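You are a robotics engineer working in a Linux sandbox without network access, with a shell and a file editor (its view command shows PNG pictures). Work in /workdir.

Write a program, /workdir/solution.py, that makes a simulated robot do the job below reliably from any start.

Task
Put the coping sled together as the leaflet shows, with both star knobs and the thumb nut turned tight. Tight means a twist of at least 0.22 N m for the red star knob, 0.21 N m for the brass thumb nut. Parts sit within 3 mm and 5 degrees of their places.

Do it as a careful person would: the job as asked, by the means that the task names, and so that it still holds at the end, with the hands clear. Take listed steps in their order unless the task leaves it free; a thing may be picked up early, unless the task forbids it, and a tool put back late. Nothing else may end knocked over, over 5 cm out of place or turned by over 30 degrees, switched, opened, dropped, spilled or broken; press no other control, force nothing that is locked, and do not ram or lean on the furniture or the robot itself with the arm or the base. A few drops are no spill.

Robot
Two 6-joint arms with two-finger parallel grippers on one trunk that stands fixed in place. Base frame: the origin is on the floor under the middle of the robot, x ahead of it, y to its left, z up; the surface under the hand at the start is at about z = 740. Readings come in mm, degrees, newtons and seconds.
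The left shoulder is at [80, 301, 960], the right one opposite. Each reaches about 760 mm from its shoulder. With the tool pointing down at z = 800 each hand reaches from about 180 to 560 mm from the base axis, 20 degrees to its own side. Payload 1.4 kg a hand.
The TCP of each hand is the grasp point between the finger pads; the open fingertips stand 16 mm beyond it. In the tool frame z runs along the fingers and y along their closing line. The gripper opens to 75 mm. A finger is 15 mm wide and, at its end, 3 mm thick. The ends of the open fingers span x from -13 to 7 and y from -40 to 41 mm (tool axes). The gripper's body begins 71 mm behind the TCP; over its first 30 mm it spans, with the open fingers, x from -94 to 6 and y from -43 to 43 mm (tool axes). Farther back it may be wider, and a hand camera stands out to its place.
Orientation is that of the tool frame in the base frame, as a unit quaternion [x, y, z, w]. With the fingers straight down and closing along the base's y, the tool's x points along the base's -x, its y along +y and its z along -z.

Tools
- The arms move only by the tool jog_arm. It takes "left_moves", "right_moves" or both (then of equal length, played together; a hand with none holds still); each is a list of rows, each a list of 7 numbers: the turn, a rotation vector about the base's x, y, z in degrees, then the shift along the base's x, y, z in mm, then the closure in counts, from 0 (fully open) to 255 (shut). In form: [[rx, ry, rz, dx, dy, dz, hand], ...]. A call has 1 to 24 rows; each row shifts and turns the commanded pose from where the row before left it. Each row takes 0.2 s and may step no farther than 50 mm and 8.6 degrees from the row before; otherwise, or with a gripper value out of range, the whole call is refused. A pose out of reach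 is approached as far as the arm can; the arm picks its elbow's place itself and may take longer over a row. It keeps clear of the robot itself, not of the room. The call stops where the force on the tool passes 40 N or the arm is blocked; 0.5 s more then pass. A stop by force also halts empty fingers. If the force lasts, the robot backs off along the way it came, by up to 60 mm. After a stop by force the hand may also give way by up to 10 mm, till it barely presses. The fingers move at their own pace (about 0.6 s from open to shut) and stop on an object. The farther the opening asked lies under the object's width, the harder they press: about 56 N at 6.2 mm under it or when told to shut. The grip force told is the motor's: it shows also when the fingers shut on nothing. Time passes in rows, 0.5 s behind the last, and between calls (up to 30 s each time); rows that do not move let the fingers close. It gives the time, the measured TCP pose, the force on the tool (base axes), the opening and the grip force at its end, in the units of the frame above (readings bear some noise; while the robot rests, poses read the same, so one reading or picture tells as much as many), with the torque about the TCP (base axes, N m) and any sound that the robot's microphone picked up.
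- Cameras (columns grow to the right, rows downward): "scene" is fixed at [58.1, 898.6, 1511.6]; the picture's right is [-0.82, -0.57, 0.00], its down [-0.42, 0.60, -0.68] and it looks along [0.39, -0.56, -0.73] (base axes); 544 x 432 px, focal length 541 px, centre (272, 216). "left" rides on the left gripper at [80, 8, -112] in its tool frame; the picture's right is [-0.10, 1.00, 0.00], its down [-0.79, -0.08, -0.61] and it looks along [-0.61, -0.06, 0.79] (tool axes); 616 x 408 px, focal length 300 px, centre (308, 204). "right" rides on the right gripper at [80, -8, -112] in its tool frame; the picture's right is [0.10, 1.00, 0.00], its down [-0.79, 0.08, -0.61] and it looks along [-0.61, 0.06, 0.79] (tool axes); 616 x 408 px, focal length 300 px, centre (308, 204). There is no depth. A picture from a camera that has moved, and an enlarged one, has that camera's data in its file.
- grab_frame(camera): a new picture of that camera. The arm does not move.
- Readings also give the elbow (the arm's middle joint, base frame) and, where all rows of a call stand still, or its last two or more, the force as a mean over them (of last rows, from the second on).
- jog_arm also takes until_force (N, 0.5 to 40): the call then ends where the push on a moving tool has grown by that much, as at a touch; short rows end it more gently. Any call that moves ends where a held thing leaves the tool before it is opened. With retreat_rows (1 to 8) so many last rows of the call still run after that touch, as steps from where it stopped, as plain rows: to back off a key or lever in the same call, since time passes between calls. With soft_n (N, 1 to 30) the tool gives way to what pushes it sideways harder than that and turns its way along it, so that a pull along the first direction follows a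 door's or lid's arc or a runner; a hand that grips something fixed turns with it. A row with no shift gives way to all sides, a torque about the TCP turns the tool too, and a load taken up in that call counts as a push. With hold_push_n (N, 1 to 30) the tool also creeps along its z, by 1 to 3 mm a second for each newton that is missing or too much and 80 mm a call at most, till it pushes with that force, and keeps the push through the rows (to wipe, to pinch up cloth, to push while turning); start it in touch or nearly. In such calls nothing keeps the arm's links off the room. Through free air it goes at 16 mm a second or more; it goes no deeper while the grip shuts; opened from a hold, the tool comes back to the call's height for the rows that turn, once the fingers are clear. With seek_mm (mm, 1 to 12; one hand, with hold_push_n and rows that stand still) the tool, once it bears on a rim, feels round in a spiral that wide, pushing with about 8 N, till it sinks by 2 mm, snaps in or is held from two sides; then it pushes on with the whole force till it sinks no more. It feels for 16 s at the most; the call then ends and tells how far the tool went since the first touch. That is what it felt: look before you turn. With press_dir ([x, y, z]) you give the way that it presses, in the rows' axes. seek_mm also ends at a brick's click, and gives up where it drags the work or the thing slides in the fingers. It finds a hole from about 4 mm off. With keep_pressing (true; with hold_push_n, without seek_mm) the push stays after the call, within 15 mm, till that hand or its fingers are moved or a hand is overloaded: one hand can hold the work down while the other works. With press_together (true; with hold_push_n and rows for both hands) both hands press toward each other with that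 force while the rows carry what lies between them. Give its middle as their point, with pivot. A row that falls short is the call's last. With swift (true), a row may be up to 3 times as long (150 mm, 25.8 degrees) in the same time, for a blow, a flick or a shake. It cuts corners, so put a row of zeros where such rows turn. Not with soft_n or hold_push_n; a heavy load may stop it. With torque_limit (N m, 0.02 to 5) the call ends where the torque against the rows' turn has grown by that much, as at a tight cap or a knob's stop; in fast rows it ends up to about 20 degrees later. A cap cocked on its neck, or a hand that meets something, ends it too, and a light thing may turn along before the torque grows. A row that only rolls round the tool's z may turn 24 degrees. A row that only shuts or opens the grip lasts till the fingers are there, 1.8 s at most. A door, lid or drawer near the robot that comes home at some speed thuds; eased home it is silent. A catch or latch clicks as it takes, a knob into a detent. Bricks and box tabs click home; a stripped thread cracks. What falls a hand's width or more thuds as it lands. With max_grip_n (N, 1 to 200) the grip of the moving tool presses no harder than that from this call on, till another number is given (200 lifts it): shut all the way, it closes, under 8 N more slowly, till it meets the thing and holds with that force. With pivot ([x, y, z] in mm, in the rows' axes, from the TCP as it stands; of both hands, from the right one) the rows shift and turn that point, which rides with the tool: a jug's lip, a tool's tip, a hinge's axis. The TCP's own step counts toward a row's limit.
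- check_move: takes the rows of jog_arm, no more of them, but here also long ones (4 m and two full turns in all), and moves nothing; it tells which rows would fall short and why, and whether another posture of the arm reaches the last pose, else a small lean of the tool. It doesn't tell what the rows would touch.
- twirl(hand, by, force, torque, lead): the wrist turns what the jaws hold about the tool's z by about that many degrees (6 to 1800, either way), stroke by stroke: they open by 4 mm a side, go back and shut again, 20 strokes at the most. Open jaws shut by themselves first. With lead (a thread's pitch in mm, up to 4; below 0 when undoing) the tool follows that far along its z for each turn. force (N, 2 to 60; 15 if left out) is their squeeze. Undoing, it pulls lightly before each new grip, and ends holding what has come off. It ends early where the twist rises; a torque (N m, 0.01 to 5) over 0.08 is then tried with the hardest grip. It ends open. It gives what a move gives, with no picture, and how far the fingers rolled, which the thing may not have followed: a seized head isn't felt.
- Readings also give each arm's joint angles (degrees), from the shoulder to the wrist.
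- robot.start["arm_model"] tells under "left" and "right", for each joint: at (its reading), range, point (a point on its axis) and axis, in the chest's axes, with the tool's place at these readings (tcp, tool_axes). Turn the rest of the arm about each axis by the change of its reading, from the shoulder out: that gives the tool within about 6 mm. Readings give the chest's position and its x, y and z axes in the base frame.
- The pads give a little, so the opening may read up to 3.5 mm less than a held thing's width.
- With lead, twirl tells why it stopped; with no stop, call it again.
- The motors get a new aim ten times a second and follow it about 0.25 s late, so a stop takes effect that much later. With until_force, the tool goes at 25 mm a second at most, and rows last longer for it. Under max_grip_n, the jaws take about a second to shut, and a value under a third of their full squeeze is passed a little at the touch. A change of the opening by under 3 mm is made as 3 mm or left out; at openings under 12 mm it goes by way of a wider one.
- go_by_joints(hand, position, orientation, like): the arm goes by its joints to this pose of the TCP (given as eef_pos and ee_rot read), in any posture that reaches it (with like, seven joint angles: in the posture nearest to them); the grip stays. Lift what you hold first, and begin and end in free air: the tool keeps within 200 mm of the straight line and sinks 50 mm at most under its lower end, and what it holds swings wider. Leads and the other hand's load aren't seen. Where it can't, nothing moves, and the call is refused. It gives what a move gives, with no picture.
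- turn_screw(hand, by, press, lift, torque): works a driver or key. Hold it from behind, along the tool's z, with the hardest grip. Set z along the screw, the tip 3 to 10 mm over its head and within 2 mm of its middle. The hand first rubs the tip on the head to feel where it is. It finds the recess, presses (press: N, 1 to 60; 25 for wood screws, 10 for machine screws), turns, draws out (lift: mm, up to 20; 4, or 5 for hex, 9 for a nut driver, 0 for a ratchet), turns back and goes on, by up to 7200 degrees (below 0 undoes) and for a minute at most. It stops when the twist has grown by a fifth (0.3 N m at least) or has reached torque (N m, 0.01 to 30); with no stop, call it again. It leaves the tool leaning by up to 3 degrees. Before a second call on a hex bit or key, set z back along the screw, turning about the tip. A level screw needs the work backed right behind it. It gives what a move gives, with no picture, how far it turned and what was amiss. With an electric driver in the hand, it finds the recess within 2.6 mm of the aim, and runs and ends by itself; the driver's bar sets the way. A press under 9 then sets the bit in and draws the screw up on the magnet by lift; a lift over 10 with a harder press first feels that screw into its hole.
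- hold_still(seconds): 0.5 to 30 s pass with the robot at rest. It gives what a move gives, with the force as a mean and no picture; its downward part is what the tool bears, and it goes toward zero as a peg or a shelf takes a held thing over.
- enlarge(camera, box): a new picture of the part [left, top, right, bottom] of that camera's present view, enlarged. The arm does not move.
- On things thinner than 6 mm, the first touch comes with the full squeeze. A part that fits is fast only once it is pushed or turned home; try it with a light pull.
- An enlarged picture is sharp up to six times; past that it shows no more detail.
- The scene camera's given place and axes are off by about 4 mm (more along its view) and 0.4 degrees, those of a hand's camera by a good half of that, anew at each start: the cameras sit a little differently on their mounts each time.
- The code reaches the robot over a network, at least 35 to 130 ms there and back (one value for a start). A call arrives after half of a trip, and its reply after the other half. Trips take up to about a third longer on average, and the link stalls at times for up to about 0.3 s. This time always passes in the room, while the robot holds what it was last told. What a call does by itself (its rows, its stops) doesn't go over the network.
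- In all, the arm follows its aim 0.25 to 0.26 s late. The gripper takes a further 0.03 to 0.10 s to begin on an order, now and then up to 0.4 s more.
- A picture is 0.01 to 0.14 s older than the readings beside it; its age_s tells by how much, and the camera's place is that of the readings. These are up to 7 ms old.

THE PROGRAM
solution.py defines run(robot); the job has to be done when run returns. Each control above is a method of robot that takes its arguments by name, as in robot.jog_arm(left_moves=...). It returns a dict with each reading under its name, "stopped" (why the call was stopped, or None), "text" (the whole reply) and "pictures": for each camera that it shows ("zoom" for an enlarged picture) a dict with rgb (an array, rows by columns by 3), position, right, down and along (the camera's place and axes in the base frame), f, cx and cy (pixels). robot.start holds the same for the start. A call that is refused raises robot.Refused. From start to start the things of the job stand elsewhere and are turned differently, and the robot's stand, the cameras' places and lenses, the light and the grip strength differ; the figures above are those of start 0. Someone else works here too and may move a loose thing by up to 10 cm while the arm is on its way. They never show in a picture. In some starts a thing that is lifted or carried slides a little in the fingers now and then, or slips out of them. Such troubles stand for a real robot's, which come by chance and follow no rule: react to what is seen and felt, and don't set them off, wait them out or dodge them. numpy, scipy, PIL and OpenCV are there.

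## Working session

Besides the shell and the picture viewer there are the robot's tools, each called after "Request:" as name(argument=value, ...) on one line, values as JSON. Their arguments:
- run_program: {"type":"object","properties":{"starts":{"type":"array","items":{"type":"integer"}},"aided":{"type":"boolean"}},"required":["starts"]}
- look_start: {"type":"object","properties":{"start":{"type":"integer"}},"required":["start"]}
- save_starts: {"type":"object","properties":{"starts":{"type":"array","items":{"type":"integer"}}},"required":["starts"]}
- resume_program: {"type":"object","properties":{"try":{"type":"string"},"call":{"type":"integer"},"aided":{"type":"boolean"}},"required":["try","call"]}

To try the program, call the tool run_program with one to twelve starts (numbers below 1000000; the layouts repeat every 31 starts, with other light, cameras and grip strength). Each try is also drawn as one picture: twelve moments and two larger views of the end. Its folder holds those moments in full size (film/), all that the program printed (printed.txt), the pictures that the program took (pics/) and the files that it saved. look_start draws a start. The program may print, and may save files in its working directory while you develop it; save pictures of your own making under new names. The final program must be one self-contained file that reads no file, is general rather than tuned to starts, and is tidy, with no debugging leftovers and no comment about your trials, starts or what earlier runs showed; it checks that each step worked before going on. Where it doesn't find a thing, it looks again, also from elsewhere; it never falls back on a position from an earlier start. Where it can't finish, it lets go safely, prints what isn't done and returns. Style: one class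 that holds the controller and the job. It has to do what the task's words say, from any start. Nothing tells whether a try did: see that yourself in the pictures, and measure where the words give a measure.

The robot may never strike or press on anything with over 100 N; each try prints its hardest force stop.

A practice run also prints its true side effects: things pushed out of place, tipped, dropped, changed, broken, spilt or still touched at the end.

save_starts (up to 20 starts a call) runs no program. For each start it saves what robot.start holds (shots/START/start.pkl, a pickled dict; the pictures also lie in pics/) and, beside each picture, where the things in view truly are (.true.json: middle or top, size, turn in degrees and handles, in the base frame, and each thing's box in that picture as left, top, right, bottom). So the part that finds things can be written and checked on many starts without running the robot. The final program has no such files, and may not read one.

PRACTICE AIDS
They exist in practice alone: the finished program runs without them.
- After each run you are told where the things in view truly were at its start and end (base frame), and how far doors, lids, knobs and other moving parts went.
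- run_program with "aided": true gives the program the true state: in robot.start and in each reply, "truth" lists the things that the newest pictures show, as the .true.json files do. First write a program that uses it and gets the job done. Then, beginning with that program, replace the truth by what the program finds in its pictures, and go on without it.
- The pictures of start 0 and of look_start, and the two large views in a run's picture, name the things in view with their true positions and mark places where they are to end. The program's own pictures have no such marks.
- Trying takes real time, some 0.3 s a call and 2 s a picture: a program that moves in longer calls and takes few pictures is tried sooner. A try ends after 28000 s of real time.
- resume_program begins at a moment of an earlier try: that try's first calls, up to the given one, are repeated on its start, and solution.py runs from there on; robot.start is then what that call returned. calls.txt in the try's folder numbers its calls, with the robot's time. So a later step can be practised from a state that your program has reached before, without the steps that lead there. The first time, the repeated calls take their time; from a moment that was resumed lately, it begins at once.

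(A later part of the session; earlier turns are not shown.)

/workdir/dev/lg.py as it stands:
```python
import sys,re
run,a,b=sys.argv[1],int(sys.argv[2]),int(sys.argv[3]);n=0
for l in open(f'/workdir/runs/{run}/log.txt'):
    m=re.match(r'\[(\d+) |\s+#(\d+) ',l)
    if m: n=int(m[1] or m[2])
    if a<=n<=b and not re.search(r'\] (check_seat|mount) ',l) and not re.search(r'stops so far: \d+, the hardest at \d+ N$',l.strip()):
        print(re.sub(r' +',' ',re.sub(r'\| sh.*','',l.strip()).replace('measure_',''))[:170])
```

Request:
run_program(starts=[47,48,49,50,51,198,163,165,168,166,161,169])

```text
start 47: the program ran to its end; ended at 509 s after 209 calls; force stops 0; side effects: none; picture: runs/057_start47/film.png
truly, at the start (base frame, mm): green sled base middle [521.0, -3.0, 787.0], turned 88.0 degrees; cherry fence block middle [403.0, 346.0, 749.0], turned -62.0 degrees; black spacer middle [376.0, 8.0, 747.0], turned -99.0 degrees; thick steel washer middle [556.0, -192.0, 759.0], turned -114.0 degrees; cherry fence block middle [401.0, 199.0, 749.0], turned 40.0 degrees; black spacer middle [364.0, 48.0, 747.0], turned -175.0 degrees; thick steel washer middle [532.0, -247.0, 759.0], turned -114.0 degrees; blue clamp bar middle [549.0, 229.0, 745.0], turned -70.0 degrees; walnut grip middle [574.0, -380.0, 775.0], turned -96.0 degrees; orange chip guard middle [617.0, 276.0, 761.0], turned 90.0 degrees; red star knob middle [368.0, -80.0, 752.0], turned -28.0 degrees; red star knob middle [400.0, -229.0, 752.0], turned -48.0 degrees; brass thumb nut middle [464.0, -167.0, 748.0], turned 174.0 degrees; peg board middle [544.0, -219.0, 751.0], turned -114.0 degrees
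truly, at the end (base frame, mm): green sled base middle [482.0, -5.0, 787.0], turned 88.0 degrees; thick steel washer middle [556.0, -192.0, 759.0], turned -114.0 degrees; cherry fence block middle [401.0, 199.0, 749.0], turned 40.0 degrees; black spacer middle [364.0, 48.0, 747.0], turned -175.0 degrees; thick steel washer middle [532.0, -247.0, 759.0], turned -114.0 degrees; blue clamp bar middle [548.0, 229.0, 745.0], turned -70.0 degrees; walnut grip middle [574.0, -380.0, 775.0], turned -96.0 degrees; orange chip guard middle [568.0, 189.0, 763.0], turned 88.0 degrees; red star knob middle [400.0, -229.0, 752.0], turned -48.0 degrees
mounted 0 left 12 cpu 252

start 48: the program ran to its end; ended at 1805 s after 1144 calls; force stops 0; side effects: none; picture: runs/057_start48/film.png
truly, at the start (base frame, mm): green sled base middle [436.0, 137.0, 787.0], turned 91.0 degrees; cherry fence block middle [290.0, 251.0, 749.0], turned 15.0 degrees; black spacer middle [544.0, -125.0, 747.0], turned 111.0 degrees; thick steel washer middle [461.0, -80.0, 759.0], turned -117.0 degrees; cherry fence block middle [399.0, 366.0, 749.0], turned 0.0 degrees; black spacer middle [329.0, -114.0, 747.0], turned 4.0 degrees; thick steel washer middle [434.0, -134.0, 759.0], turned -117.0 degrees; blue clamp bar middle [408.0, 526.0, 745.0], turned -6.0 degrees; walnut grip middle [563.0, -231.0, 775.0], turned 40.0 degrees; orange chip guard middle [523.0, 426.0, 761.0], turned 101.0 degrees; red star knob middle [550.0, -313.0, 752.0], turned -107.0 degrees; red star knob middle [299.0, -58.0, 752.0], turned -13.0 degrees; brass thumb nut middle [408.0, -222.0, 748.0], turned 109.0 degrees; peg board middle [447.0, -107.0, 751.0], turned -117.0 degrees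; leaflet middle [674.0, 186.0, 873.0], turned -93.0 degrees; red rosette middle [215.0, -810.0, 753.0], turned 180.0 degrees
truly, at the end (base frame, mm): green sled base middle [438.0, 134.0, 787.0], turned 88.0 degrees; cherry fence block middle [450.0, 134.0, 761.0], turned 88.0 degrees; black spacer middle [450.0, 133.0, 777.0], turned 93.0 degrees; thick steel washer middle [446.0, 39.0, 796.0], turned -118.0 degrees; cherry fence block middle [445.0, 38.0, 761.0], turned -93.0 degrees; black spacer middle [445.0, 39.0, 777.0], turned 30.0 degrees; thick steel washer middle [450.0, 133.0, 796.0], turned -137.0 degrees; blue clamp bar middle [448.0, 86.0, 789.0], turned -93.0 degrees; walnut grip middle [461.0, 211.0, 787.0], turned 130.0 degrees; orange chip guard middle [376.0, 137.0, 773.0], turned 88.0 degrees; red star knob middle [450.0, 133.0, 811.0], turned 31.0 degrees; red star knob middle [446.0, 39.0, 811.0], turned 13.0 degrees; brass thumb nut middle [461.0, 211.0, 830.0], turned 83.0 degrees; red rosette middle [215.0, -810.0, 753.0], turned 180.0 degrees; notched maple strip middle [145.0, -830.0, 749.0], turned -90.0 degrees; notched maple strip middle [100.0, -830.0, 749.0], turned -90.0 degrees
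truly, parts that move: third cupboard door turns from 0 (shut) to 105 (open) degrees: 0 at the start, 0 to 0 on the way, 0 at the end
mounted 12 left 0 cpu 195

start 49: the program ran to its end; ended at 1775 s after 1115 calls; force stops 0; side effects: none; picture: runs/057_start49/film.png
truly, at the start (base frame, mm): green sled base middle [529.0, 185.0, 787.0], turned 102.0 degrees; cherry fence block middle [419.0, 424.0, 749.0], turned 109.0 degrees; black spacer middle [336.0, -131.0, 747.0], turned -125.0 degrees; thick steel washer middle [464.0, -113.0, 759.0], turned -108.0 degrees; cherry fence block middle [619.0, 434.0, 749.0], turned -65.0 degrees; black spacer middle [355.0, 69.0, 747.0], turned 161.0 degrees; thick steel washer middle [445.0, -170.0, 759.0], turned -108.0 degrees; blue clamp bar middle [455.0, 493.0, 745.0], turned -7.0 degrees; walnut grip middle [463.0, -15.0, 775.0], turned 127.0 degrees; orange chip guard middle [358.0, 284.0, 761.0], turned -103.0 degrees; red star knob middle [561.0, -50.0, 752.0], turned 19.0 degrees; red star knob middle [550.0, -310.0, 752.0], turned -160.0 degrees; brass thumb nut middle [397.0, 136.0, 748.0], turned 87.0 degrees; peg board middle [455.0, -141.0, 751.0], turned -108.0 degrees
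truly, at the end (base frame, mm): green sled base middle [502.0, 236.0, 787.0], turned 90.0 degrees; cherry fence block middle [514.0, 141.0, 761.0], turned 90.0 degrees; cherry fence block middle [514.0, 236.0, 761.0], turned -90.0 degrees; blue clamp bar middle [514.0, 188.0, 789.0], turned -90.0 degrees; walnut grip middle [523.0, 314.0, 787.0], turned 158.0 degrees; orange chip guard middle [440.0, 237.0, 773.0], turned 89.0 degrees; red star knob middle [514.0, 236.0, 811.0], turned 28.0 degrees; red star knob middle [513.0, 141.0, 811.0], turned -113.0 degrees; brass thumb nut middle [523.0, 314.0, 830.0], turned 50.0 degrees; red rosette middle [265.0, -810.0, 753.0], turned 180.0 degrees; notched maple strip middle [195.0, -830.0, 749.0], turned -90.0 degrees; notched maple strip middle [150.0, -830.0, 749.0], turned -90.0 degrees; notched maple strip middle [105.0, -830.0, 749.0], turned -89.0 degrees
mounted 12 left 0 cpu 205

start 50: the program ran to its end; ended at 2086 s after 1414 calls; force stops 0; side effects: none; picture: runs/057_start50/film.png
truly, at the start (base frame, mm): green sled base middle [555.0, 35.0, 787.0], turned -86.0 degrees; cherry fence block middle [364.0, 65.0, 749.0], turned -4.0 degrees; black spacer middle [442.0, -57.0, 747.0], turned -42.0 degrees; thick steel washer middle [550.0, -202.0, 759.0], turned -88.0 degrees; cherry fence block middle [429.0, 105.0, 749.0], turned -173.0 degrees; black spacer middle [634.0, -185.0, 747.0], turned 125.0 degrees; thick steel washer middle [552.0, -262.0, 759.0], turned -88.0 degrees; blue clamp bar middle [570.0, 263.0, 745.0], turned 102.0 degrees; walnut grip middle [621.0, -362.0, 775.0], turned 1.0 degrees; orange chip guard middle [506.0, 404.0, 761.0], turned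 -164.0 degrees; red star knob middle [448.0, -197.0, 752.0], turned -86.0 degrees; red star knob middle [707.0, -170.0, 752.0], turned -132.0 degrees; brass thumb nut middle [392.0, -53.0, 748.0], turned 43.0 degrees
truly, at the end (base frame, mm): green sled base middle [493.0, 162.0, 787.0], turned -88.0 degrees; cherry fence block middle [477.0, 257.0, 761.0], turned 92.0 degrees; thick steel washer middle [480.0, 162.0, 796.0], turned -98.0 degrees; cherry fence block middle [481.0, 162.0, 761.0], turned -88.0 degrees; black spacer middle [480.0, 162.0, 777.0], turned 148.0 degrees; thick steel washer middle [476.0, 257.0, 796.0], turned -98.0 degrees; blue clamp bar middle [479.0, 209.0, 789.0], turned 92.0 degrees; walnut grip middle [477.0, 84.0, 787.0], turned 5.0 degrees; orange chip guard middle [554.0, 165.0, 773.0], turned -87.0 degrees; red star knob middle [477.0, 257.0, 811.0], turned -138.0 degrees; red star knob middle [481.0, 162.0, 811.0], turned -112.0 degrees; brass thumb nut middle [476.0, 84.0, 830.0], turned 40.0 degrees
truly, parts that move: third cupboard door turns from 0 (shut) to 105 (open) degrees: 0 at the start, 0 to 0 on the way, 0 at the end
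mounted 12 left 0 cpu 266

start 51: the program ran to its end; ended at 1817 s after 1108 calls; force stops 0; side effects: none; picture: runs/057_start51/film.png
truly, at the start (base frame, mm): green sled base middle [477.0, 4.0, 787.0], turned -93.0 degrees; cherry fence block middle [330.0, 92.0, 749.0], turned 174.0 degrees; black spacer middle [481.0, -252.0, 747.0], turned -37.0 degrees; thick steel washer middle [537.0, -180.0, 759.0], turned -90.0 degrees; cherry fence block middle [452.0, 195.0, 749.0], turned -118.0 degrees; black spacer middle [384.0, -290.0, 747.0], turned -149.0 degrees; thick steel washer middle [537.0, -240.0, 759.0], turned -90.0 degrees; blue clamp bar middle [417.0, 392.0, 745.0], turned -24.0 degrees; walnut grip middle [617.0, -295.0, 775.0], turned -121.0 degrees; orange chip guard middle [550.0, 289.0, 761.0], turned 20.0 degrees; red star knob middle [415.0, -204.0, 752.0], turned -46.0 degrees; red star knob middle [345.0, -96.0, 752.0], turned -55.0 degrees; brass thumb nut middle [380.0, -365.0, 748.0], turned -79.0 degrees
truly, at the end (base frame, mm): green sled base middle [439.0, 73.0, 787.0], turned -93.0 degrees; cherry fence block middle [426.0, 74.0, 761.0], turned -93.0 degrees; black spacer middle [427.0, 73.0, 777.0], turned 4.0 degrees; thick steel washer middle [426.0, 73.0, 796.0], turned -35.0 degrees; cherry fence block middle [432.0, 168.0, 761.0], turned -94.0 degrees; black spacer middle [432.0, 168.0, 777.0], turned 151.0 degrees; thick steel washer middle [432.0, 167.0, 796.0], turned -78.0 degrees; blue clamp bar middle [429.0, 120.0, 789.0], turned -93.0 degrees; walnut grip middle [414.0, -5.0, 787.0], turned -81.0 degrees; orange chip guard middle [500.0, 69.0, 773.0], turned -93.0 degrees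; red star knob middle [427.0, 73.0, 811.0], turned 14.0 degrees; red star knob middle [432.0, 168.0, 811.0], turned -10.0 degrees; brass thumb nut middle [414.0, -4.0, 830.0], turned -119.0 degrees
truly, parts that move: third cupboard door turns from 0 (shut) to 105 (open) degrees: 0 at the start, 0 to 0 on the way, 0 at the end
mounted 12 left 0 cpu 200

start 198: the program ran to its end; ended at 1798 s after 1127 calls; force stops 0; side effects: none; picture: runs/057_start198/film.png
truly, at the start (base frame, mm): green sled base middle [442.0, 99.0, 787.0], turned 99.0 degrees; cherry fence block middle [401.0, 324.0, 749.0], turned 2.0 degrees; black spacer middle [407.0, -78.0, 747.0], turned 172.0 degrees; thick steel washer middle [476.0, -144.0, 759.0], turned -87.0 degrees; cherry fence block middle [594.0, 92.0, 749.0], turned 3.0 degrees; black spacer middle [666.0, -241.0, 747.0], turned -46.0 degrees; thick steel washer middle [480.0, -204.0, 759.0], turned -87.0 degrees; blue clamp bar middle [523.0, 472.0, 745.0], turned 25.0 degrees; walnut grip middle [471.0, -354.0, 775.0], turned 138.0 degrees; orange chip guard middle [623.0, 353.0, 761.0], turned -21.0 degrees; red star knob middle [578.0, -78.0, 752.0], turned -73.0 degrees; red star knob middle [563.0, -155.0, 752.0], turned -20.0 degrees; brass thumb nut middle [565.0, -221.0, 748.0], turned 167.0 degrees; peg board middle [478.0, -174.0, 751.0], turned -87.0 degrees
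truly, at the end (base frame, mm): green sled base middle [447.0, 102.0, 787.0], turned 100.0 degrees; cherry fence block middle [459.0, 104.0, 761.0], turned 100.0 degrees; blue clamp bar middle [468.0, 57.0, 789.0], turned -80.0 degrees; walnut grip middle [453.0, 183.0, 787.0], turned -165.0 degrees; orange chip guard middle [387.0, 91.0, 773.0], turned 101.0 degrees; red star knob middle [459.0, 105.0, 811.0], turned -60.0 degrees; brass thumb nut middle [453.0, 183.0, 830.0], turned -96.0 degrees; peg board middle [476.0, -175.0, 751.0], turned -89.0 degrees
mounted 12 left 0 cpu 206

start 163: the program ran to its end; ended at 1644 s after 1073 calls; force stops 0; side effects: none; picture: runs/057_start163/film.png
truly, at the start (base frame, mm): green sled base middle [489.0, 16.0, 787.0], turned -97.0 degrees; cherry fence block middle [429.0, 220.0, 749.0], turned -88.0 degrees; black spacer middle [292.0, 123.0, 747.0], turned 54.0 degrees; thick steel washer middle [496.0, -165.0, 759.0], turned -67.0 degrees; cherry fence block middle [317.0, 273.0, 749.0], turned -92.0 degrees; black spacer middle [441.0, -361.0, 747.0], turned 107.0 degrees; thick steel washer middle [519.0, -220.0, 759.0], turned -67.0 degrees; blue clamp bar middle [370.0, 453.0, 745.0], turned -85.0 degrees; walnut grip middle [379.0, -215.0, 775.0], turned 77.0 degrees; orange chip guard middle [499.0, 400.0, 761.0], turned -123.0 degrees; red star knob middle [663.0, -236.0, 752.0], turned 83.0 degrees; red star knob middle [506.0, -428.0, 752.0], turned 160.0 degrees; brass thumb nut middle [323.0, -167.0, 748.0], turned -170.0 degrees; peg board middle [508.0, -193.0, 751.0], turned -67.0 degrees
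truly, at the end (base frame, mm): green sled base middle [402.0, 28.0, 787.0], turned -98.0 degrees; cherry fence block middle [402.0, 124.0, 761.0], turned -98.0 degrees; thick steel washer middle [389.0, 29.0, 796.0], turned -1.0 degrees; cherry fence block middle [390.0, 29.0, 761.0], turned -98.0 degrees; black spacer middle [389.0, 29.0, 777.0], turned 109.0 degrees; thick steel washer middle [402.0, 123.0, 796.0], turned 28.0 degrees; blue clamp bar middle [396.0, 76.0, 789.0], turned 82.0 degrees; walnut grip middle [371.0, -47.0, 787.0], turned 176.0 degrees; orange chip guard middle [462.0, 20.0, 773.0], turned -98.0 degrees; red star knob middle [403.0, 123.0, 811.0], turned -119.0 degrees; brass thumb nut middle [371.0, -47.0, 830.0], turned -83.0 degrees; peg board middle [507.0, -192.0, 751.0], turned -69.0 degrees
truly, parts that move: third cupboard door turns from 0 (shut) to 105 (open) degrees: 0 at the start, 0 to 0 on the way, 0 at the end
mounted 12 left 0 cpu 194

start 165: the program ran to its end; ended at 1908 s after 1279 calls; force stops 0; side effects: none; picture: runs/057_start165/film.png
truly, at the start (base frame, mm): green sled base middle [487.0, -39.0, 787.0], turned -95.0 degrees; cherry fence block middle [314.0, 161.0, 749.0], turned 17.0 degrees; black spacer middle [370.0, -96.0, 747.0], turned 67.0 degrees; thick steel washer middle [422.0, -267.0, 759.0], turned -95.0 degrees; cherry fence block middle [436.0, 197.0, 749.0], turned -172.0 degrees; black spacer middle [311.0, -451.0, 747.0], turned 159.0 degrees; thick steel washer middle [417.0, -327.0, 759.0], turned -95.0 degrees; blue clamp bar middle [344.0, 365.0, 745.0], turned -46.0 degrees; walnut grip middle [301.0, -215.0, 775.0], turned 65.0 degrees;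 orange chip guard middle [510.0, 240.0, 761.0], turned -97.0 degrees; red star knob middle [358.0, 43.0, 752.0], turned 86.0 degrees; red star knob middle [495.0, -464.0, 752.0], turned -98.0 degrees; brass thumb nut middle [521.0, -212.0, 748.0], turned 18.0 degrees; peg board middle [419.0, -297.0, 751.0], turned -95.0 degrees
truly, at the end (base frame, mm): green sled base middle [478.0, -49.0, 787.0], turned -96.0 degrees; cherry fence block middle [466.0, -48.0, 761.0], turned -96.0 degrees; black spacer middle [476.0, 47.0, 777.0], turned 136.0 degrees; thick steel washer middle [475.0, 46.0, 796.0], turned -102.0 degrees; cherry fence block middle [475.0, 46.0, 761.0], turned -96.0 degrees; black spacer middle [465.0, -48.0, 777.0], turned 134.0 degrees; thick steel washer middle [465.0, -48.0, 796.0], turned -116.0 degrees; blue clamp bar middle [471.0, 0.0, 789.0], turned -96.0 degrees; walnut grip middle [450.0, -125.0, 787.0], turned 0.0 degrees; orange chip guard middle [539.0, -55.0, 773.0], turned -96.0 degrees; red star knob middle [476.0, 46.0, 811.0], turned -1.0 degrees; red star knob middle [466.0, -48.0, 811.0], turned -79.0 degrees; brass thumb nut middle [450.0, -125.0, 830.0], turned -54.0 degrees; peg board middle [420.0, -297.0, 751.0], turned -96.0 degrees
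truly, parts that move: third cupboard door turns from 0 (shut) to 105 (open) degrees: 0 at the start, 0 to 0 on the way, 0 at the end
mounted 12 left 0 cpu 251

start 168: the program ran to its end; ended at 1890 s after 1148 calls; force stops 0; side effects: none; picture: runs/057_start168/film.png
truly, at the start (base frame, mm): green sled base middle [508.0, 41.0, 787.0], turned -88.0 degrees; cherry fence block middle [545.0, 237.0, 749.0], turned -80.0 degrees; black spacer middle [622.0, 87.0, 747.0], turned 161.0 degrees; thick steel washer middle [508.0, -207.0, 759.0], turned -95.0 degrees; cherry fence block middle [708.0, 370.0, 749.0], turned 148.0 degrees; black spacer middle [438.0, -311.0, 747.0], turned 93.0 degrees; thick steel washer middle [503.0, -267.0, 759.0], turned -95.0 degrees; blue clamp bar middle [474.0, 439.0, 745.0], turned -46.0 degrees; walnut grip middle [470.0, -140.0, 775.0], turned 169.0 degrees; orange chip guard middle [390.0, 233.0, 761.0], turned -84.0 degrees; red star knob middle [617.0, -247.0, 752.0], turned 167.0 degrees; red star knob middle [648.0, -328.0, 752.0], turned 111.0 degrees; brass thumb nut middle [601.0, -178.0, 748.0], turned 175.0 degrees; peg board middle [505.0, -237.0, 751.0], turned -95.0 degrees
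truly, at the end (base frame, mm): green sled base middle [450.0, 56.0, 787.0], turned -93.0 degrees; cherry fence block middle [442.0, 151.0, 761.0], turned -92.0 degrees; black spacer middle [442.0, 151.0, 777.0], turned 128.0 degrees; thick steel washer middle [437.0, 57.0, 796.0], turned -7.0 degrees; cherry fence block middle [438.0, 56.0, 761.0], turned 87.0 degrees; black spacer middle [437.0, 56.0, 777.0], turned 90.0 degrees; thick steel washer middle [442.0, 151.0, 796.0], turned 171.0 degrees; blue clamp bar middle [439.0, 103.0, 789.0], turned -92.0 degrees; walnut grip middle [426.0, -22.0, 787.0], turned -123.0 degrees; orange chip guard middle [511.0, 53.0, 773.0], turned -93.0 degrees; red star knob middle [442.0, 151.0, 811.0], turned 76.0 degrees; red star knob middle [438.0, 56.0, 811.0], turned 116.0 degrees; brass thumb nut middle [427.0, -21.0, 830.0], turned 168.0 degrees; peg board middle [502.0, -239.0, 751.0], turned -93.0 degrees
truly, parts that move: third cupboard door turns from 0 (shut) to 105 (open) degrees: 0 at the start, 0 to 0 on the way, 0 at the end
mounted 12 left 0 cpu 228

start 166: the program ran to its end; ended at 1769 s after 1119 calls; force stops 0; side effects: none; picture: runs/057_start166/film.png
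truly, at the start (base frame, mm): green sled base middle [497.0, 154.0, 787.0], turned -88.0 degrees; cherry fence block middle [515.0, 334.0, 749.0], turned -69.0 degrees; black spacer middle [474.0, -265.0, 747.0], turned -3.0 degrees; thick steel washer middle [535.0, -59.0, 759.0], turned -119.0 degrees; cherry fence block middle [363.0, 330.0, 749.0], turned -29.0 degrees; black spacer middle [694.0, -116.0, 747.0], turned -81.0 degrees; thick steel washer middle [506.0, -112.0, 759.0], turned -119.0 degrees; blue clamp bar middle [431.0, 531.0, 745.0], turned 104.0 degrees; walnut grip middle [537.0, -279.0, 775.0], turned 17.0 degrees; orange chip guard middle [503.0, 516.0, 761.0], turned -97.0 degrees; red star knob middle [389.0, -148.0, 752.0], turned -174.0 degrees; red star knob middle [364.0, 66.0, 752.0], turned -64.0 degrees; brass thumb nut middle [622.0, -71.0, 748.0], turned 24.0 degrees; leaflet middle [721.0, 176.0, 873.0], turned -91.0 degrees
truly, at the end (base frame, mm): green sled base middle [451.0, 148.0, 787.0], turned -82.0 degrees; cherry fence block middle [439.0, 147.0, 761.0], turned -82.0 degrees; thick steel washer middle [426.0, 240.0, 796.0], turned -158.0 degrees; cherry fence block middle [427.0, 241.0, 761.0], turned -82.0 degrees; black spacer middle [439.0, 147.0, 777.0], turned -118.0 degrees; thick steel washer middle [439.0, 146.0, 796.0], turned -156.0 degrees; blue clamp bar middle [432.0, 193.0, 789.0], turned -82.0 degrees; walnut grip middle [442.0, 69.0, 787.0], turned 70.0 degrees; orange chip guard middle [512.0, 157.0, 773.0], turned -82.0 degrees; red star knob middle [439.0, 147.0, 811.0], turned -125.0 degrees; red star knob middle [426.0, 241.0, 811.0], turned -109.0 degrees; brass thumb nut middle [442.0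, 68.0, 830.0], turned 9.0 degrees; red rosette middle [265.0, -760.0, 753.0], turned 180.0 degrees; notched maple strip middle [195.0, -780.0, 749.0], turned -90.0 degrees; notched maple strip middle [150.0, -780.0, 749.0], turned -90.0 degrees; notched maple strip middle [105.0, -780.0, 749.0], turned -89.0 degrees
mounted 12 left 0 cpu 234

start 161: the program ran to its end; ended at 1763 s after 1190 calls; force stops 0; side effects: none; picture: runs/057_start161/film.png
truly, at the start (base frame, mm): green sled base middle [560.0, 114.0, 787.0], turned -86.0 degrees; cherry fence block middle [428.0, 308.0, 749.0], turned -77.0 degrees; black spacer middle [379.0, -225.0, 747.0], turned 140.0 degrees; thick steel washer middle [495.0, -64.0, 759.0], turned -97.0 degrees; cherry fence block middle [452.0, 390.0, 749.0], turned -94.0 degrees; black spacer middle [376.0, 12.0, 747.0], turned 171.0 degrees; thick steel washer middle [488.0, -123.0, 759.0], turned -97.0 degrees; blue clamp bar middle [426.0, 493.0, 745.0], turned 75.0 degrees; walnut grip middle [506.0, -252.0, 775.0], turned -9.0 degrees; orange chip guard middle [620.0, 375.0, 761.0], turned -118.0 degrees; red star knob middle [384.0, -304.0, 752.0], turned 92.0 degrees; red star knob middle [443.0, -231.0, 752.0], turned 172.0 degrees; brass thumb nut middle [647.0, -112.0, 748.0], turned 39.0 degrees; red rosette middle [315.0, -810.0, 753.0], turned 180.0 degrees
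truly, at the end (base frame, mm): green sled base middle [475.0, 153.0, 787.0], turned -90.0 degrees; cherry fence block middle [463.0, 153.0, 761.0], turned -90.0 degrees; thick steel washer middle [462.0, 248.0, 796.0], turned -112.0 degrees; cherry fence block middle [463.0, 248.0, 761.0], turned -90.0 degrees; thick steel washer middle [463.0, 153.0, 796.0], turned -130.0 degrees; blue clamp bar middle [463.0, 201.0, 789.0], turned -91.0 degrees; walnut grip middle [455.0, 75.0, 787.0], turned 43.0 degrees; orange chip guard middle [537.0, 153.0, 773.0], turned -90.0 degrees; red star knob middle [463.0, 248.0, 811.0], turned 137.0 degrees; red star knob middle [463.0, 153.0, 811.0], turned 171.0 degrees; brass thumb nut middle [659.0, -131.0, 748.0], turned 31.0 degrees; red rosette middle [315.0, -810.0, 753.0], turned 180.0 degrees; notched maple strip middle [245.0, -830.0, 749.0], turned -90.0 degrees; notched maple strip middle [200.0, -830.0, 749.0], turned -90.0 degrees; notched maple strip middle [155.0, -830.0, 749.0], turned -89.0 degrees; notched maple strip middle [110.0, -830.0, 749.0], turned -90.0 degrees
mounted 11 left 1 cpu 307

start 169: the program ran to its end; ended at 649 s after 414 calls; force stops 0; side effects: none; picture: runs/057_start169/film.png
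truly, at the start (base frame, mm): green sled base middle [531.0, 153.0, 787.0], turned -90.0 degrees; cherry fence block middle [375.0, 43.0, 749.0], turned -104.0 degrees; black spacer middle [400.0, -155.0, 747.0], turned 173.0 degrees; thick steel washer middle [502.0, -35.0, 759.0], turned -87.0 degrees; cherry fence block middle [367.0, 235.0, 749.0], turned -24.0 degrees; black spacer middle [346.0, -170.0, 747.0], turned 77.0 degrees; thick steel washer middle [505.0, -95.0, 759.0], turned -87.0 degrees; blue clamp bar middle [440.0, 475.0, 745.0], turned 153.0 degrees; walnut grip middle [590.0, -94.0, 775.0], turned -68.0 degrees; orange chip guard middle [567.0, 502.0, 761.0], turned -79.0 degrees; red star knob middle [355.0, -52.0, 752.0], turned -174.0 degrees; red star knob middle [520.0, -184.0, 752.0], turned -68.0 degrees; brass thumb nut middle [432.0, -90.0, 748.0], turned -18.0 degrees; peg board middle [503.0, -65.0, 751.0], turned -87.0 degrees; leaflet middle [742.0, 179.0, 873.0], turned -92.0 degrees
truly, at the end (base frame, mm): green sled base middle [489.0, 183.0, 787.0], turned -96.0 degrees; cherry fence block middle [375.0, 43.0, 749.0], turned -104.0 degrees; black spacer middle [400.0, -155.0, 747.0], turned 173.0 degrees; thick steel washer middle [502.0, -35.0, 759.0], turned -87.0 degrees; cherry fence block middle [367.0, 235.0, 749.0], turned -24.0 degrees; black spacer middle [346.0, -170.0, 747.0], turned 77.0 degrees; thick steel washer middle [505.0, -95.0, 759.0], turned -87.0 degrees; blue clamp bar middle [440.0, 475.0, 745.0], turned 153.0 degrees; walnut grip middle [590.0, -94.0, 775.0], turned -68.0 degrees; orange chip guard middle [448.0, 412.0, 757.0], turned -2.0 degrees; red star knob middle [355.0, -52.0, 752.0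], turned -174.0 degrees; red star knob middle [520.0, -184.0, 752.0], turned -68.0 degrees; brass thumb nut middle [432.0, -90.0, 748.0], turned -18.0 degrees; red rosette middle [265.0, -810.0, 753.0], turned 180.0 degrees; notched maple strip middle [195.0, -830.0, 749.0], turned -90.0 degrees; notched maple strip middle [150.0, -830.0, 749.0], turned -90.0 degrees
mounted 0 left 12 cpu 307
```

```bash
cd /workdir; python3 dev/sm.py 057 | sed -E 's/<[0-9]+ route None> ?/r/g' | grep -E "^==|OUT|:F|search|NONE|put_by|review|stopped|~ ~ ~|RE[0-9]+:F|rr" | cut -c1-420
```

```text
== 057_start161 <37 look_round True [568. 117. 274.] > <37 plan_slide [  0. -80.  40.] 0 parts> <52 search_base True [486.7 158.2 -89.5]> <52 slide_base True [486.7 158.2 -89.5] wanted [488. 157.] -86> <52 plan_slide [-0.  0.  0.] 0 parts>
78 139s guard l t5 c11.5 | H87:0.98/0.92 [-0.3, 2.1, -0.5] a6 ~ ~ OUT121[-4.4, 0.0, -0.4] a5 ~ ~ in low 1.3 seat T -0.4 -0.8 0.2
308 344s bar l t15 c2.2 | take311:F
992 1418s nut r t35 c12.8 | {#1006 jog_arm: heard: thud / stopped in row 6 (right hand): the held thing left the tool; } <1017 search thumb nut False>
1017 1461s NONE thumb nut | <1069 look_round True [479. 155. -90.] >
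1069 1541s nut r t35 c12.7 | L1073:0.61/0.47 [3.0, 0.9, -3.1] L1076:0.49/0.36 [5.0, 1.3, -3.8] RE1076:False calls 3 miss  <1079 search thumb nut [ 658. -133.  739.]> take1079:F
1079 1570s nut r t35 c12.7 | L1082:0.61/0.53 [2.1, 1.3, -2.9] L1085:0.53/0.55 [4.1, 3.1, -3.8] RE1085:False calls 3 miss  <1088 search thumb nut [ 659. -133.  738.]> take1088:F
1088 1585s nut r t35 c12.7 | L1092:0.63/0.36 [3.2, 0.2, -3.3] L1095:0.35/0.52 [2.7, 0.1, 0.5] RE1095:False calls 3 miss  <1098 search thumb nut [ 658. -133.  738.]> take1098:F
1098 1600s nut r t35 c13.4 | L1102:0.61/0.61 [1.8, 1.9, -3.1] L1105:0.51/0.62 [3.2, 4.0, -3.6] RE1105:False calls 3 miss  <1108 search thumb nut [ 659. -133.  738.]> take1108:F
1108 1616s nut r t35 c13.7 | L1111:0.62/0.42 [2.2, -0.4, -2.8] L1114:0.53/0.37 [5.1, -1.8, -3.7] RE1114:False calls 3 miss  <1117 search thumb nut [ 659. -133.  738.]> take1117:F
1117 1631s nut r t35 c17.6 | L1121:0.58/0.40 [2.8, 0.9, -2.9] <1123 search thumb nut [ 658. -133.  738.]> take1123:F
1123 1643s nut r t35 c17.7 | L1127:0.61/0.55 [2.7, 1.5, -3.0] L1130:0.54/0.51 [4.2, 3.0, -4.1] RE1130:False calls 3 miss  <1133 search thumb nut [ 659. -132.  738.]> take1133:F
1133 1658s nut r t35 c17.7 | L1137:0.63/0.37 [3.2, 0.2, -3.2] L1140:0.54/0.35 [5.4, 0.8, -3.8] RE1140:False calls 3 miss  <1143 search thumb nut [ 658. -133.  738.]> take1143:F
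1143 1674s nut r t45 c17.9 | L1147:0.53/0.60 [3.3, 5.9, -3.6] <1149 search thumb nut [ 658. -132.  739.]> take1149:F
1149 1686s nut r t35 c18.4 | L1153:0.49/0.52 [1.4, 1.4, -3.0] <1155 search thumb nut [ 659. -132.  738.]> take1155:F
1155 1698s nut r t45 c18.6 | L1159:0.49/0.45 [6.3, -3.2, -3.7] <1161 search thumb nut [ 659. -133.  738.]> take1161:F
1161 1709s nut r t35 c18.7 | L1164:0.61/0.39 [2.6, -0.6, -2.7] L1168:0.51/0.35 [5.0, -1.4, -3.3] <1171 search thumb nut [ 658. -133.  739.]> take1171:F
1171 1725s nut r t35 c22.6 | L1175:0.61/0.39 [2.9, 1.0, -2.8] L1178:0.53/0.41 [3.9, 1.9, -3.9] RE1178:False calls 3 miss  <1181 search thumb nut [ 658. -133.  739.]> take1181:F
1181 1743s nut r t35 c22.6 | L1185:0.46/0.42 [1.5, 1.0, -2.6] <1187 search thumb nut [ 658. -133.  738.]> take1187:F mount1187:F {Not done: thumb nut} {mounted 11 left 1 cpu 307}
== 057_start163 <37 look_round True [488.  17. 264.] > <37 plan_slide [ -0. -80.  20.] 0 parts> <52 search_base True [409.3  38.9 -96.9]> <52 slide_base True [409.3  38.9 -96.9] wanted [408.  37.] -96> <52 plan_slide [0. 0. 0.] 0 parts>
== 057_start165 <37 look_round True [490. -37. 264.] > <37 plan_slide [0. 0. 0.] 0 parts>
81 134s guard r t35 c13.7 | take85:F
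145 198s block l t15 c2.8 | a4 ~ OUT181[-6.3, 3.0, 1.9] a6 in ~ ~ ~ ~ ~ ~ ~ low False 44.9 H237:0.06/0.21F [-4.9, 2.2, 5.9] thread_on237:F H240:0.04/0.17F [-1.1, 2.5, 1.5] L246:0.44/0.14 [-13.3, 1.7, -2.0] <248 search fence block [446. 227. 740.]> <248 put_by >
523 642s washer r t15 c3.0 | a3 OUT550[-3.3, -2.0, 0.7] a4 in low 3.6 seat T -0.4 0.1 0.4
572 687s knob l t15 c2.6 | take576:F
== 057_start166 <37 look_round True [500. 160. 272.] > <37 plan_slide [ 12. -40.   0.] 0 parts> <51 search_base True [466.6 161.2 -77.8]> <51 slide_base True [466.6 161.2 -77.8] wanted [460. 160.] -76> <51 plan_slide [0. 0. 0.] 0 parts>
217 283s spacer r t15 c9.7 relay | take221:F
== 057_start168 <37 look_round True [510.  45. 273.] > <37 plan_slide [ -0. -40.  20.] 1 parts>
37 47s guard l t15 c7.7 relay | H48:1.00/1.00 [0.1, 2.2, -0.1] <60 plan_slide [ -0. -40.  20.] 0 parts> <72 search_base True [478.6  62.5 -88.7]> <72 slide_base True [478.6  62.5 -88.7] wanted [470.  65.] -87> <72 plan_slide [-0.  0.  0.] 0 parts>
420 550s knob r t25 c15.6 relay | take423:F
== 057_start169 <37 look_round True [534. 158. 270.] > <37 plan_slide [  0. -40.  60.] 0 parts> <51 search_base True [497.5 214.6 -90.6]> <51 slide_base True [497.5 214.6 -90.6] wanted [494. 218.] -90> <51 plan_slide [0. 0. 0.] 0 parts>
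51 95s guard l t35k42 c18.4 | H68:0.95/0.31 [-0.7, 0.1, 0.4] a10 ~ OUT104[-7.8, -0.2, -4.4] OUT142[-3.1, 2.1, -7.2] H143:0.85/0.62 [-0.3, -0.1, -0.1] OUT179[-3.6, 0.8, -6.7] H180:0.85/0.62 [-0.3, -0.1, 0.5] OUT216[-3.6, 2.0, -5.3] B219:0.67 B222:0.47 OUT222 H223:0.92/0.66 [-0.2, -0.0, -0.0] thread_on223:F {#224 jog_arm: stopped in row 10 (left hand): the held thing left the tool; the commanded p} <230 search chip gua
230 235s guard l t5 c11.5 | L234:0.63/0.65 [-3.5, -4.7, -0.5] L238:0.08/0.15 [-0.9, 6.6, -0.5] <241 search chip guard [571. 339. 741.]> take241:F
241 258s guard l t5 c12.3 | L245:0.15/0.33 [0.6, -5.9, 2.2] L247:0.61/0.57 [3.5, -2.1, 0.9] L250:0.30/0.61 [-1.2, 1.6, -0.5] L253:0.60/0.64 [0.5, -1.8, 0.5] L255:0.59/0.56 [-0.6, -1.6, 0.3] L259:0.61/0.68 [-1.1, -2.4, 1.2] L261:0.62/0.64 [0.7, -2.7, 2.6] RE262:False calls 17 miss  <265 search chip guard [564. 335. 752.]> take265:F
265 310s guard l t5k15 c16.3 | L269:0.50/0.53 [-6.5, -0.9, -0.8] L271:0.07/0.35 [0.7, -0.5, 0.8] L274:0.10/0.34 [-0.7, -1.2, -0.4] L277:0.07/0.43 [0.8, -1.5, 2.3] L279:0.11/0.51 [-2.5, -2.1, 1.2] L282:0.08/0.49 [-1.9, -0.8, -0.7] L284:0.05/0.27 [-2.4, -1.6, 0.7] RE285:False calls 16 miss  <288 search chip guard [566. 339. 752.]> take288:F
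288 352s guard l t15k-30 c14.9 | L292:0.40/0.34 [5.8, -0.2, -0.3] take292:F
292 360s guard l t25 c19.0 relay | L296:0.19/0.21 [0.4, 1.1, 0.0] L299:0.56/0.65 [1.5, -4.9, 1.8] RE299:False calls 3 miss  <302 search chip guard [568. 339. 749.]> take302:F
302 391s guard l t5 c21.7 | L305:0.62/0.66 [-7.1, -2.4, 1.8] take305:F
305 402s guard l t25 c17.4 | L308:0.42/0.46 [1.4, -3.8, -1.1] L310:0.01/0.31 [-0.7, -0.1, 1.0] L312:0.02/0.36 [-0.0, -0.1, 0.6] L315:0.01/0.55 [-0.2, -0.2, 0.9] L317:0.06/0.62 [-1.1, -0.2, 0.7] L320:0.00/0.59 [-0.6, -0.4, -0.9] L323:0.07/0.56 [0.7, 1.2, 0.9] RE324:False calls 16 miss  <327 search chip guard [569. 339. 751.]> take327:F
327 445s guard l t5 c26.7 | L330:0.63/0.60 [-6.5, -1.0, -2.3] L333:0.60/0.56 [2.2, -4.0, 0.5] RE333:False calls 3 miss  <336 search chip guard [568. 340. 750.]> take336:F
336 475s guard l t35 c27.5 relay | L340:0.53/0.58 [-9.1, -2.4, -0.6] <342 search chip guard [569. 339. 750.]> take342:F
342 494s guard l t5 c31.7 | L345:0.61/0.61 [-7.4, -1.9, 0.9] L347:0.61/0.59 [2.7, -2.9, 0.5] L349:0.59/0.60 [-0.1, -3.3, 2.2] H353:0.50/0.71F [-2.1, 3.6, 5.3] H356:0.49/0.86F [-0.9, 3.2, 4.4] H360:0.45/0.73F [-3.4, 1.9, 6.0] take360:F H364:0.45/0.88F [-4.1, 1.8, 4.0] L369:0.07/0.41 [-0.2, -3.8, -0.7] <373 search chip guard [449. 420. 740.]> <373 put_by >
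373 557s guard l t5 c10.6 | L377:0.59/0.47 [0.1, -5.5, 1.1] <381 search chip guard [449. 420. 740.]> take381:F
381 577s guard l t5 c15.6 | L385:0.59/0.36 [0.3, -5.4, 1.1] <389 search chip guard [449. 420. 740.]> take389:F
389 596s guard l t5k-15 c15.7 | L392:0.83/0.53 [1.0, -2.9, 2.2] take392:F
392 601s guard l t15k15 c10.3 | L396:0.10/0.62 [3.0, 9.0, -0.1] <400 search chip guard [450. 414. 742.]> take400:F
400 620s guard l t25 c11.7 | L403:0.33/0.40 [2.2, -4.3, -1.3] L406:0.23/0.37 [6.0, -3.3, 0.3] RE406:False calls 3 miss  <411 search chip guard [453. 415. 741.]> take411:F mount411:F {Not done: chip guard, fence block, fence block, spacer, spacer, clamp bar, washer, washer,} {mounted 0 left 12 cpu 307}
== 057_start198 <38 look_round True [440.  91.  99.] > <38 plan_slide [ -0. -20.   0.] 0 parts> <53 search_base True [416.6  93.9  98.8]> <53 slide_base True [416.6  93.9  98.8] wanted [420.  91.] 99> <53 plan_slide [-0.  0.  0.] 0 parts>
== 057_start47 <38 look_round True [522.  -5.  88.] > <38 plan_slide [  0. -40.   0.] 0 parts> <51 search_base True [483.6  -6.9  87.7]> <51 slide_base True [483.6  -6.9  87.7] wanted [482.  -5.] 88> <51 plan_slide [-0.  0.  0.] 0 parts>
51 93s guard l t35k15 c13.3 | L58:0.35/0.05 [0.7, -0.5, -2.4] L60:0.45/0.23 [0.0, -1.5, 0.3] H62:0.99/0.99 [0.9, 3.3, 0.6] {#68 jog_arm: stopped in row 8 (left hand): the held thing left the tool; the commanded pos} <77 search chip guard False>
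77 160s NONE chip guard | <129 look_round False [483.  -7.  88.] clamp bar>
129 241s guard l t15 c11.1 relay | L136:0.63/0.33 [-5.9, -0.0, 0.2] <138 search chip guard [561. 188. 749.]> take138:F
138 296s guard l t15k-42 c11.0 | L141:0.62/0.76 [-1.8, 3.4, 2.3] take141:F
141 306s guard l t15 c2.6 | L144:0.62/0.32 [7.5, -6.0, 0.4] take144:F
144 317s guard l t5 c8.4 | L149:0.16/0.19 [10.4, -14.5, 2.1] <151 search chip guard [566. 185. 744.]> take151:F
151 335s guard l t15k-42 c16.2 | L155:0.61/0.81 [3.8, 6.3, 2.7] take155:F
155 346s guard l t15k15 c7.2 | L159:0.58/0.28 [6.2, -4.1, 2.0] <161 search chip guard [564. 188. 745.]> take161:F
161 367s guard l t35 c16.5 relay | L164:0.24/0.02 [13.7, -2.9, 3.6] L167:0.03/0.01 [2.0, -3.3, 0.0] RE167:False calls 3 miss  <170 search chip guard [566. 185. 744.]> take170:F
170 391s guard l t25k15 c16.7 relay | L173:0.64/0.34 [0.7, -4.5, 0.1] take173:F
173 403s guard l t15k30 c9.0 | L177:0.46/0.27 [-5.2, -11.5, 12.2] <179 search chip guard [562. 187. 748.]> take179:F
179 420s guard l t35k-42 c15.5 | L183:0.46/0.31 [10.7, 1.5, 1.4] <185 search chip guard [568. 190. 740.]> take185:F
185 444s guard l t15 c15.9 relay | L189:0.11/0.26 [-7.2, -3.3, -0.2] <191 search chip guard [568. 190. 740.]> take191:F
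191 460s guard l t15k42 c18.6 relay | L194:0.56/0.88 [-5.6, 3.9, 1.6] take194:F
194 469s guard l t25 c8.8 | L198:0.13/0.17 [1.2, -4.0, 0.7] <200 search chip guard [568. 185. 742.]> take200:F
200 483s guard l t5 c10.9 | L204:0.46/0.31 [-0.4, -9.2, -0.9] <206 search chip guard [568. 185. 742.]> take206:F mount206:F {Not done: chip guard, fence block, fence block, spacer, spacer, clamp bar, washer, washer,} {mounted 0 left 12 cpu 252}
== 057_start48 <37 look_round True [442. 143.  91.] > <37 plan_slide [0. 0. 0.] 0 parts>
889 1364s nut l t35 c8.7 | RE906:True calls 14 miss [4.  0.  1.2] <916 search_base True [446.3 139.9  87. ]> <922 search_base True [446.2 139.8  87. ]> thread_on922:F <929 put_by >
== 057_start49 <37 look_round True [533. 191. 103.] > <37 plan_slide [-12. -20.  60.] 0 parts> <51 search_base True [516.9 245.2  92.5]> <51 slide_base True [516.9 245.2  92.5] wanted [513. 251.] 91> <51 plan_slide [0. 0. 0.] 0 parts>
364 449s knob l t35 c8.0 | take366:F
880 1385s nut l t15 c3.7 | OUT932[-5.0, -0.1, -10.1] a3 in left 15 468 258 3.8 h0 7.5 screw True 12 strokes 0 stops h 0.1  .3: 0.30/460 0.40/457 0.50/454 seat T 0.4 -0.1 -0.8 {The sled is put together.} {mounted 12 left 0 cpu 205}
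== 057_start50 <37 look_round True [557.  42. 275.] > <37 plan_slide [ -0. -60. 140.] 2 parts>
61 104s bar l t15 c8.7 relay | <83 plan_slide [ -0. -60. 140.] 0 parts> <95 search_base True [503.3 175.4 -86.4]> <95 slide_base True [503.3 175.4 -86.4] wanted [497. 182.] -85> <95 plan_slide [0. 0. 0.] 0 parts>
95 163s guard l t5 c14.4 | OUT154[-1.6, 0.4, -11.9] B163:0.54 OUT163 OUT202[-0.0, -0.3, -4.8] B219:0.47 OUT219 a9 in low 0.4 seat T -0.7 -1.1 0.7
827 1074s knob r t50 c28.0 relay | L836:0.77/0.60 [-3.3, -1.4, 0.9] L841:0.69/0.56 [-3.5, -0.9, 1.3] L847:0.81/0.68 [-5.0, -1.3, 1.2] RE848:False calls 16 miss  <851 search star knob False> take851:F
851 1119s NONE star knob | <900 look_round True [499. 172. -86.] >
== 057_start51 <37 look_round True [480.  12. 268.] > <37 plan_slide [  0. -40.  80.] 1 parts>
37 47s block l t15 c7.8 relay | <60 plan_slide [  0. -40.  80.] 0 parts> <72 search_base True [443.9  84.4 -92.9]> <72 slide_base True [443.9  84.4 -92.9] wanted [440.  92.] -92> <72 plan_slide [-0.  0.  0.] 0 parts>
```

```bash
cd /workdir && python3 dev/lg.py 057_start47 51 140 | uniq -c | cut -c1-170; echo; python3 dev/lg.py 057_start169 45 130 | uniq -c | cut -c1-170
```

```text
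      1 [51 93s] search_base True [483.6 -6.9 87.7]
      1 [51 93s] slide_base True [483.6 -6.9 87.7] wanted [482. -5.] 88
      1 [51 93s] plan_slide [-0. 0. 0.] 0 parts
      1 [51 93s] choose guard l t35k15 c13.3
      1 True [ [623. 275. 740.] 90 h 180 to [424. -5. 752.] 88
      1 [56 124s] loose sh 1.00/1.00 n 126 d [-0.8 0.4 -0.3 0.4 0. 1.4]
      1 [58 126s] loose sh 0.35/0.05 n 86 d [ 0.3 -0.1 0.1 0.7 -0.5 -2.4]
      1 [60 130s] loose sh 0.45/0.23 n 78 d [ 0. -0. 0. 0. -1.5 0.3]
      1 [60 130s] reach_for True calls 4 miss [ 1. 1.4 -0.5]
      1 [62 134s] held True w 5.2 sh 0.99/0.99 n 114 d [0.9 0.5 0.3 0.9 3.3 0.6]
      1 [67 136s] held True w 5.2 sh 1.00/0.94 n 228 d [-0. -0.1 -0. -0. 0. -0. ]
      1 [67 136s] take True
      1 #68 jog_arm: stopped in row 8 (left hand): the held thing left the tool; the commanded pose is now the measured one
      1 [77 160s] search chip guard False
      1 [77 160s] choose NONE chip guard
      1 [129 241s] look_round False [483. -7. 88.] clamp bar
      1 [129 241s] choose guard l t15 c11.1 relay
      1 True [ [570. 188. 743.] -90 h 0 to [530. 260. 740.] -90
      1 [136 282s] loose sh 0.63/0.33 n 102 d [-0. 0. 0. -5.9 -0. 0.2]
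      1 [138 296s] search chip guard [561. 188. 749.]
      1 [138 296s] take False
      1 [138 296s] choose guard l t15k-42 c11.0
      1 True [ [561. 188. 749.] -90 h 180 to [423. -5. 752.] 88

      1 [51 95s] search_base True [497.5 214.6 -90.6]
      1 [51 95s] slide_base True [497.5 214.6 -90.6] wanted [494. 218.] -90
      1 [51 95s] plan_slide [0. 0. 0.] 0 parts
      1 [51 95s] choose guard l t35k42 c18.4
      1 True [ [568. 510. 740.] -79 h 0 to [558. 214. 752.] -91
      1 [54 118s] loose sh 1.00/1.00 n 165 d [ 0.3 -0.2 0. -2.1 -1.6 1.7]
      1 [56 121s] loose sh 1.00/1.00 n 157 d [ 0.3 -0.4 0.1 -4.2 -1.9 1.7]
      1 [58 123s] loose sh 1.00/1.00 n 154 d [ 0.3 -0.2 0.1 -3.6 -1.8 1.7]
      1 [58 123s] reach_for True calls 4 miss [ 1.2 1.3 -1.9]
      1 [60 124s] held True w 5.3 sh 1.00/1.00 n 69 d [-0. 0. 0.1 -1.5 -1.9 -0.6]
      1 [65 126s] held True w 5.3 sh 1.00/1.00 n 126 d [ 0. -0.1 -0.1 0.1 -0. 0.1]
      1 [65 126s] take True
      1 [68 130s] held True w 4.8 sh 0.95/0.31 n 52 d [ 0.1 0.1 -0.1 -0.7 0.1 0.4]
      1 [70 130s] misfit z24 [-1.4 -0.9 -2.1 -4.2 -9.4 -4.8] 
      1 [73 134s] misfit z23 [ -1.7 0.6 -1.9 -5.1 -11.3 -7.3] 
      1 [76 136s] misfit z23 [-0.3 1.4 -0.4 -4. -5.2 -6.2] 
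      1 [79 137s] misfit z23 [ 0. 1.5 -0.2 -3.6 -4.3 -5.8] 
      1 [82 139s] misfit z23 [ 0. 1.6 -0.1 -3.6 -4.2 -6.2] 
      1 [85 140s] misfit z23 [ 0.1 1.5 -0.4 -3.2 -4. -6.1] 
      1 [88 142s] misfit z23 [ 0.1 1.6 -0.5 -3.6 -4.4 -6.5] 
      1 [91 144s] misfit z23 [ 0.5 2.1 -0.2 -3.9 -3.2 -7.6] 
      1 [94 145s] misfit z23 [ 1.1 1.8 -0.1 -1.8 1.7 -5.7] 
      1 [97 147s] misfit z23 [ 1. 1.8 -0.3 -2.2 0.7 -6.2] 
      1 [97 147s] aim 0.7437528278757805
      1 [101 150s] misfit z24 [ 1.2 2. -0.3 -1.9 1.6 -5. ] 
      1 [102 154s] wiggle
      1 [104 154s] misfit z24 [ 2.6 3.1 -0.2 -7.8 -0.2 -4.4] 
      1 [104 154s] enter False
      1 [105 156s] sink to 20 b0 got 15.5 [0.2 0.5 0.9 2.7]
      1 [106 156s] held True w 4.6 sh 0.87/0.70 n 52 d [-0.1 0. 0. -0.4 0.1 0.4]
      1 [108 156s] misfit z23 [-1.9 -1.4 -1.3 -1.2 -1.9 -8.2] 
      1 [111 159s] misfit z23 [-1.6 -0.6 0.4 -3.5 0.6 -7.5] 
      1 [114 160s] misfit z23 [-1.5 -0.8 0.3 -3.4 0.6 -7.4] 
      1 [117 162s] misfit z23 [-1.6 -0.8 0.2 -3.5 0.7 -7.4] 
      1 [120 164s] misfit z23 [-1.7 -1.2 -0.3 -3.6 0.9 -7.5] 
      1 [123 165s] misfit z23 [-1.6 -1.1 -0.2 -3.2 1.2 -7.3] 
      1 [126 167s] misfit z23 [-1.6 -1. -0.1 -3.2 1.1 -7.1] 
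      1 [129 168s] misfit z23 [-1.7 -0.9 0.1 -3.3 1.2 -7.3] 
```

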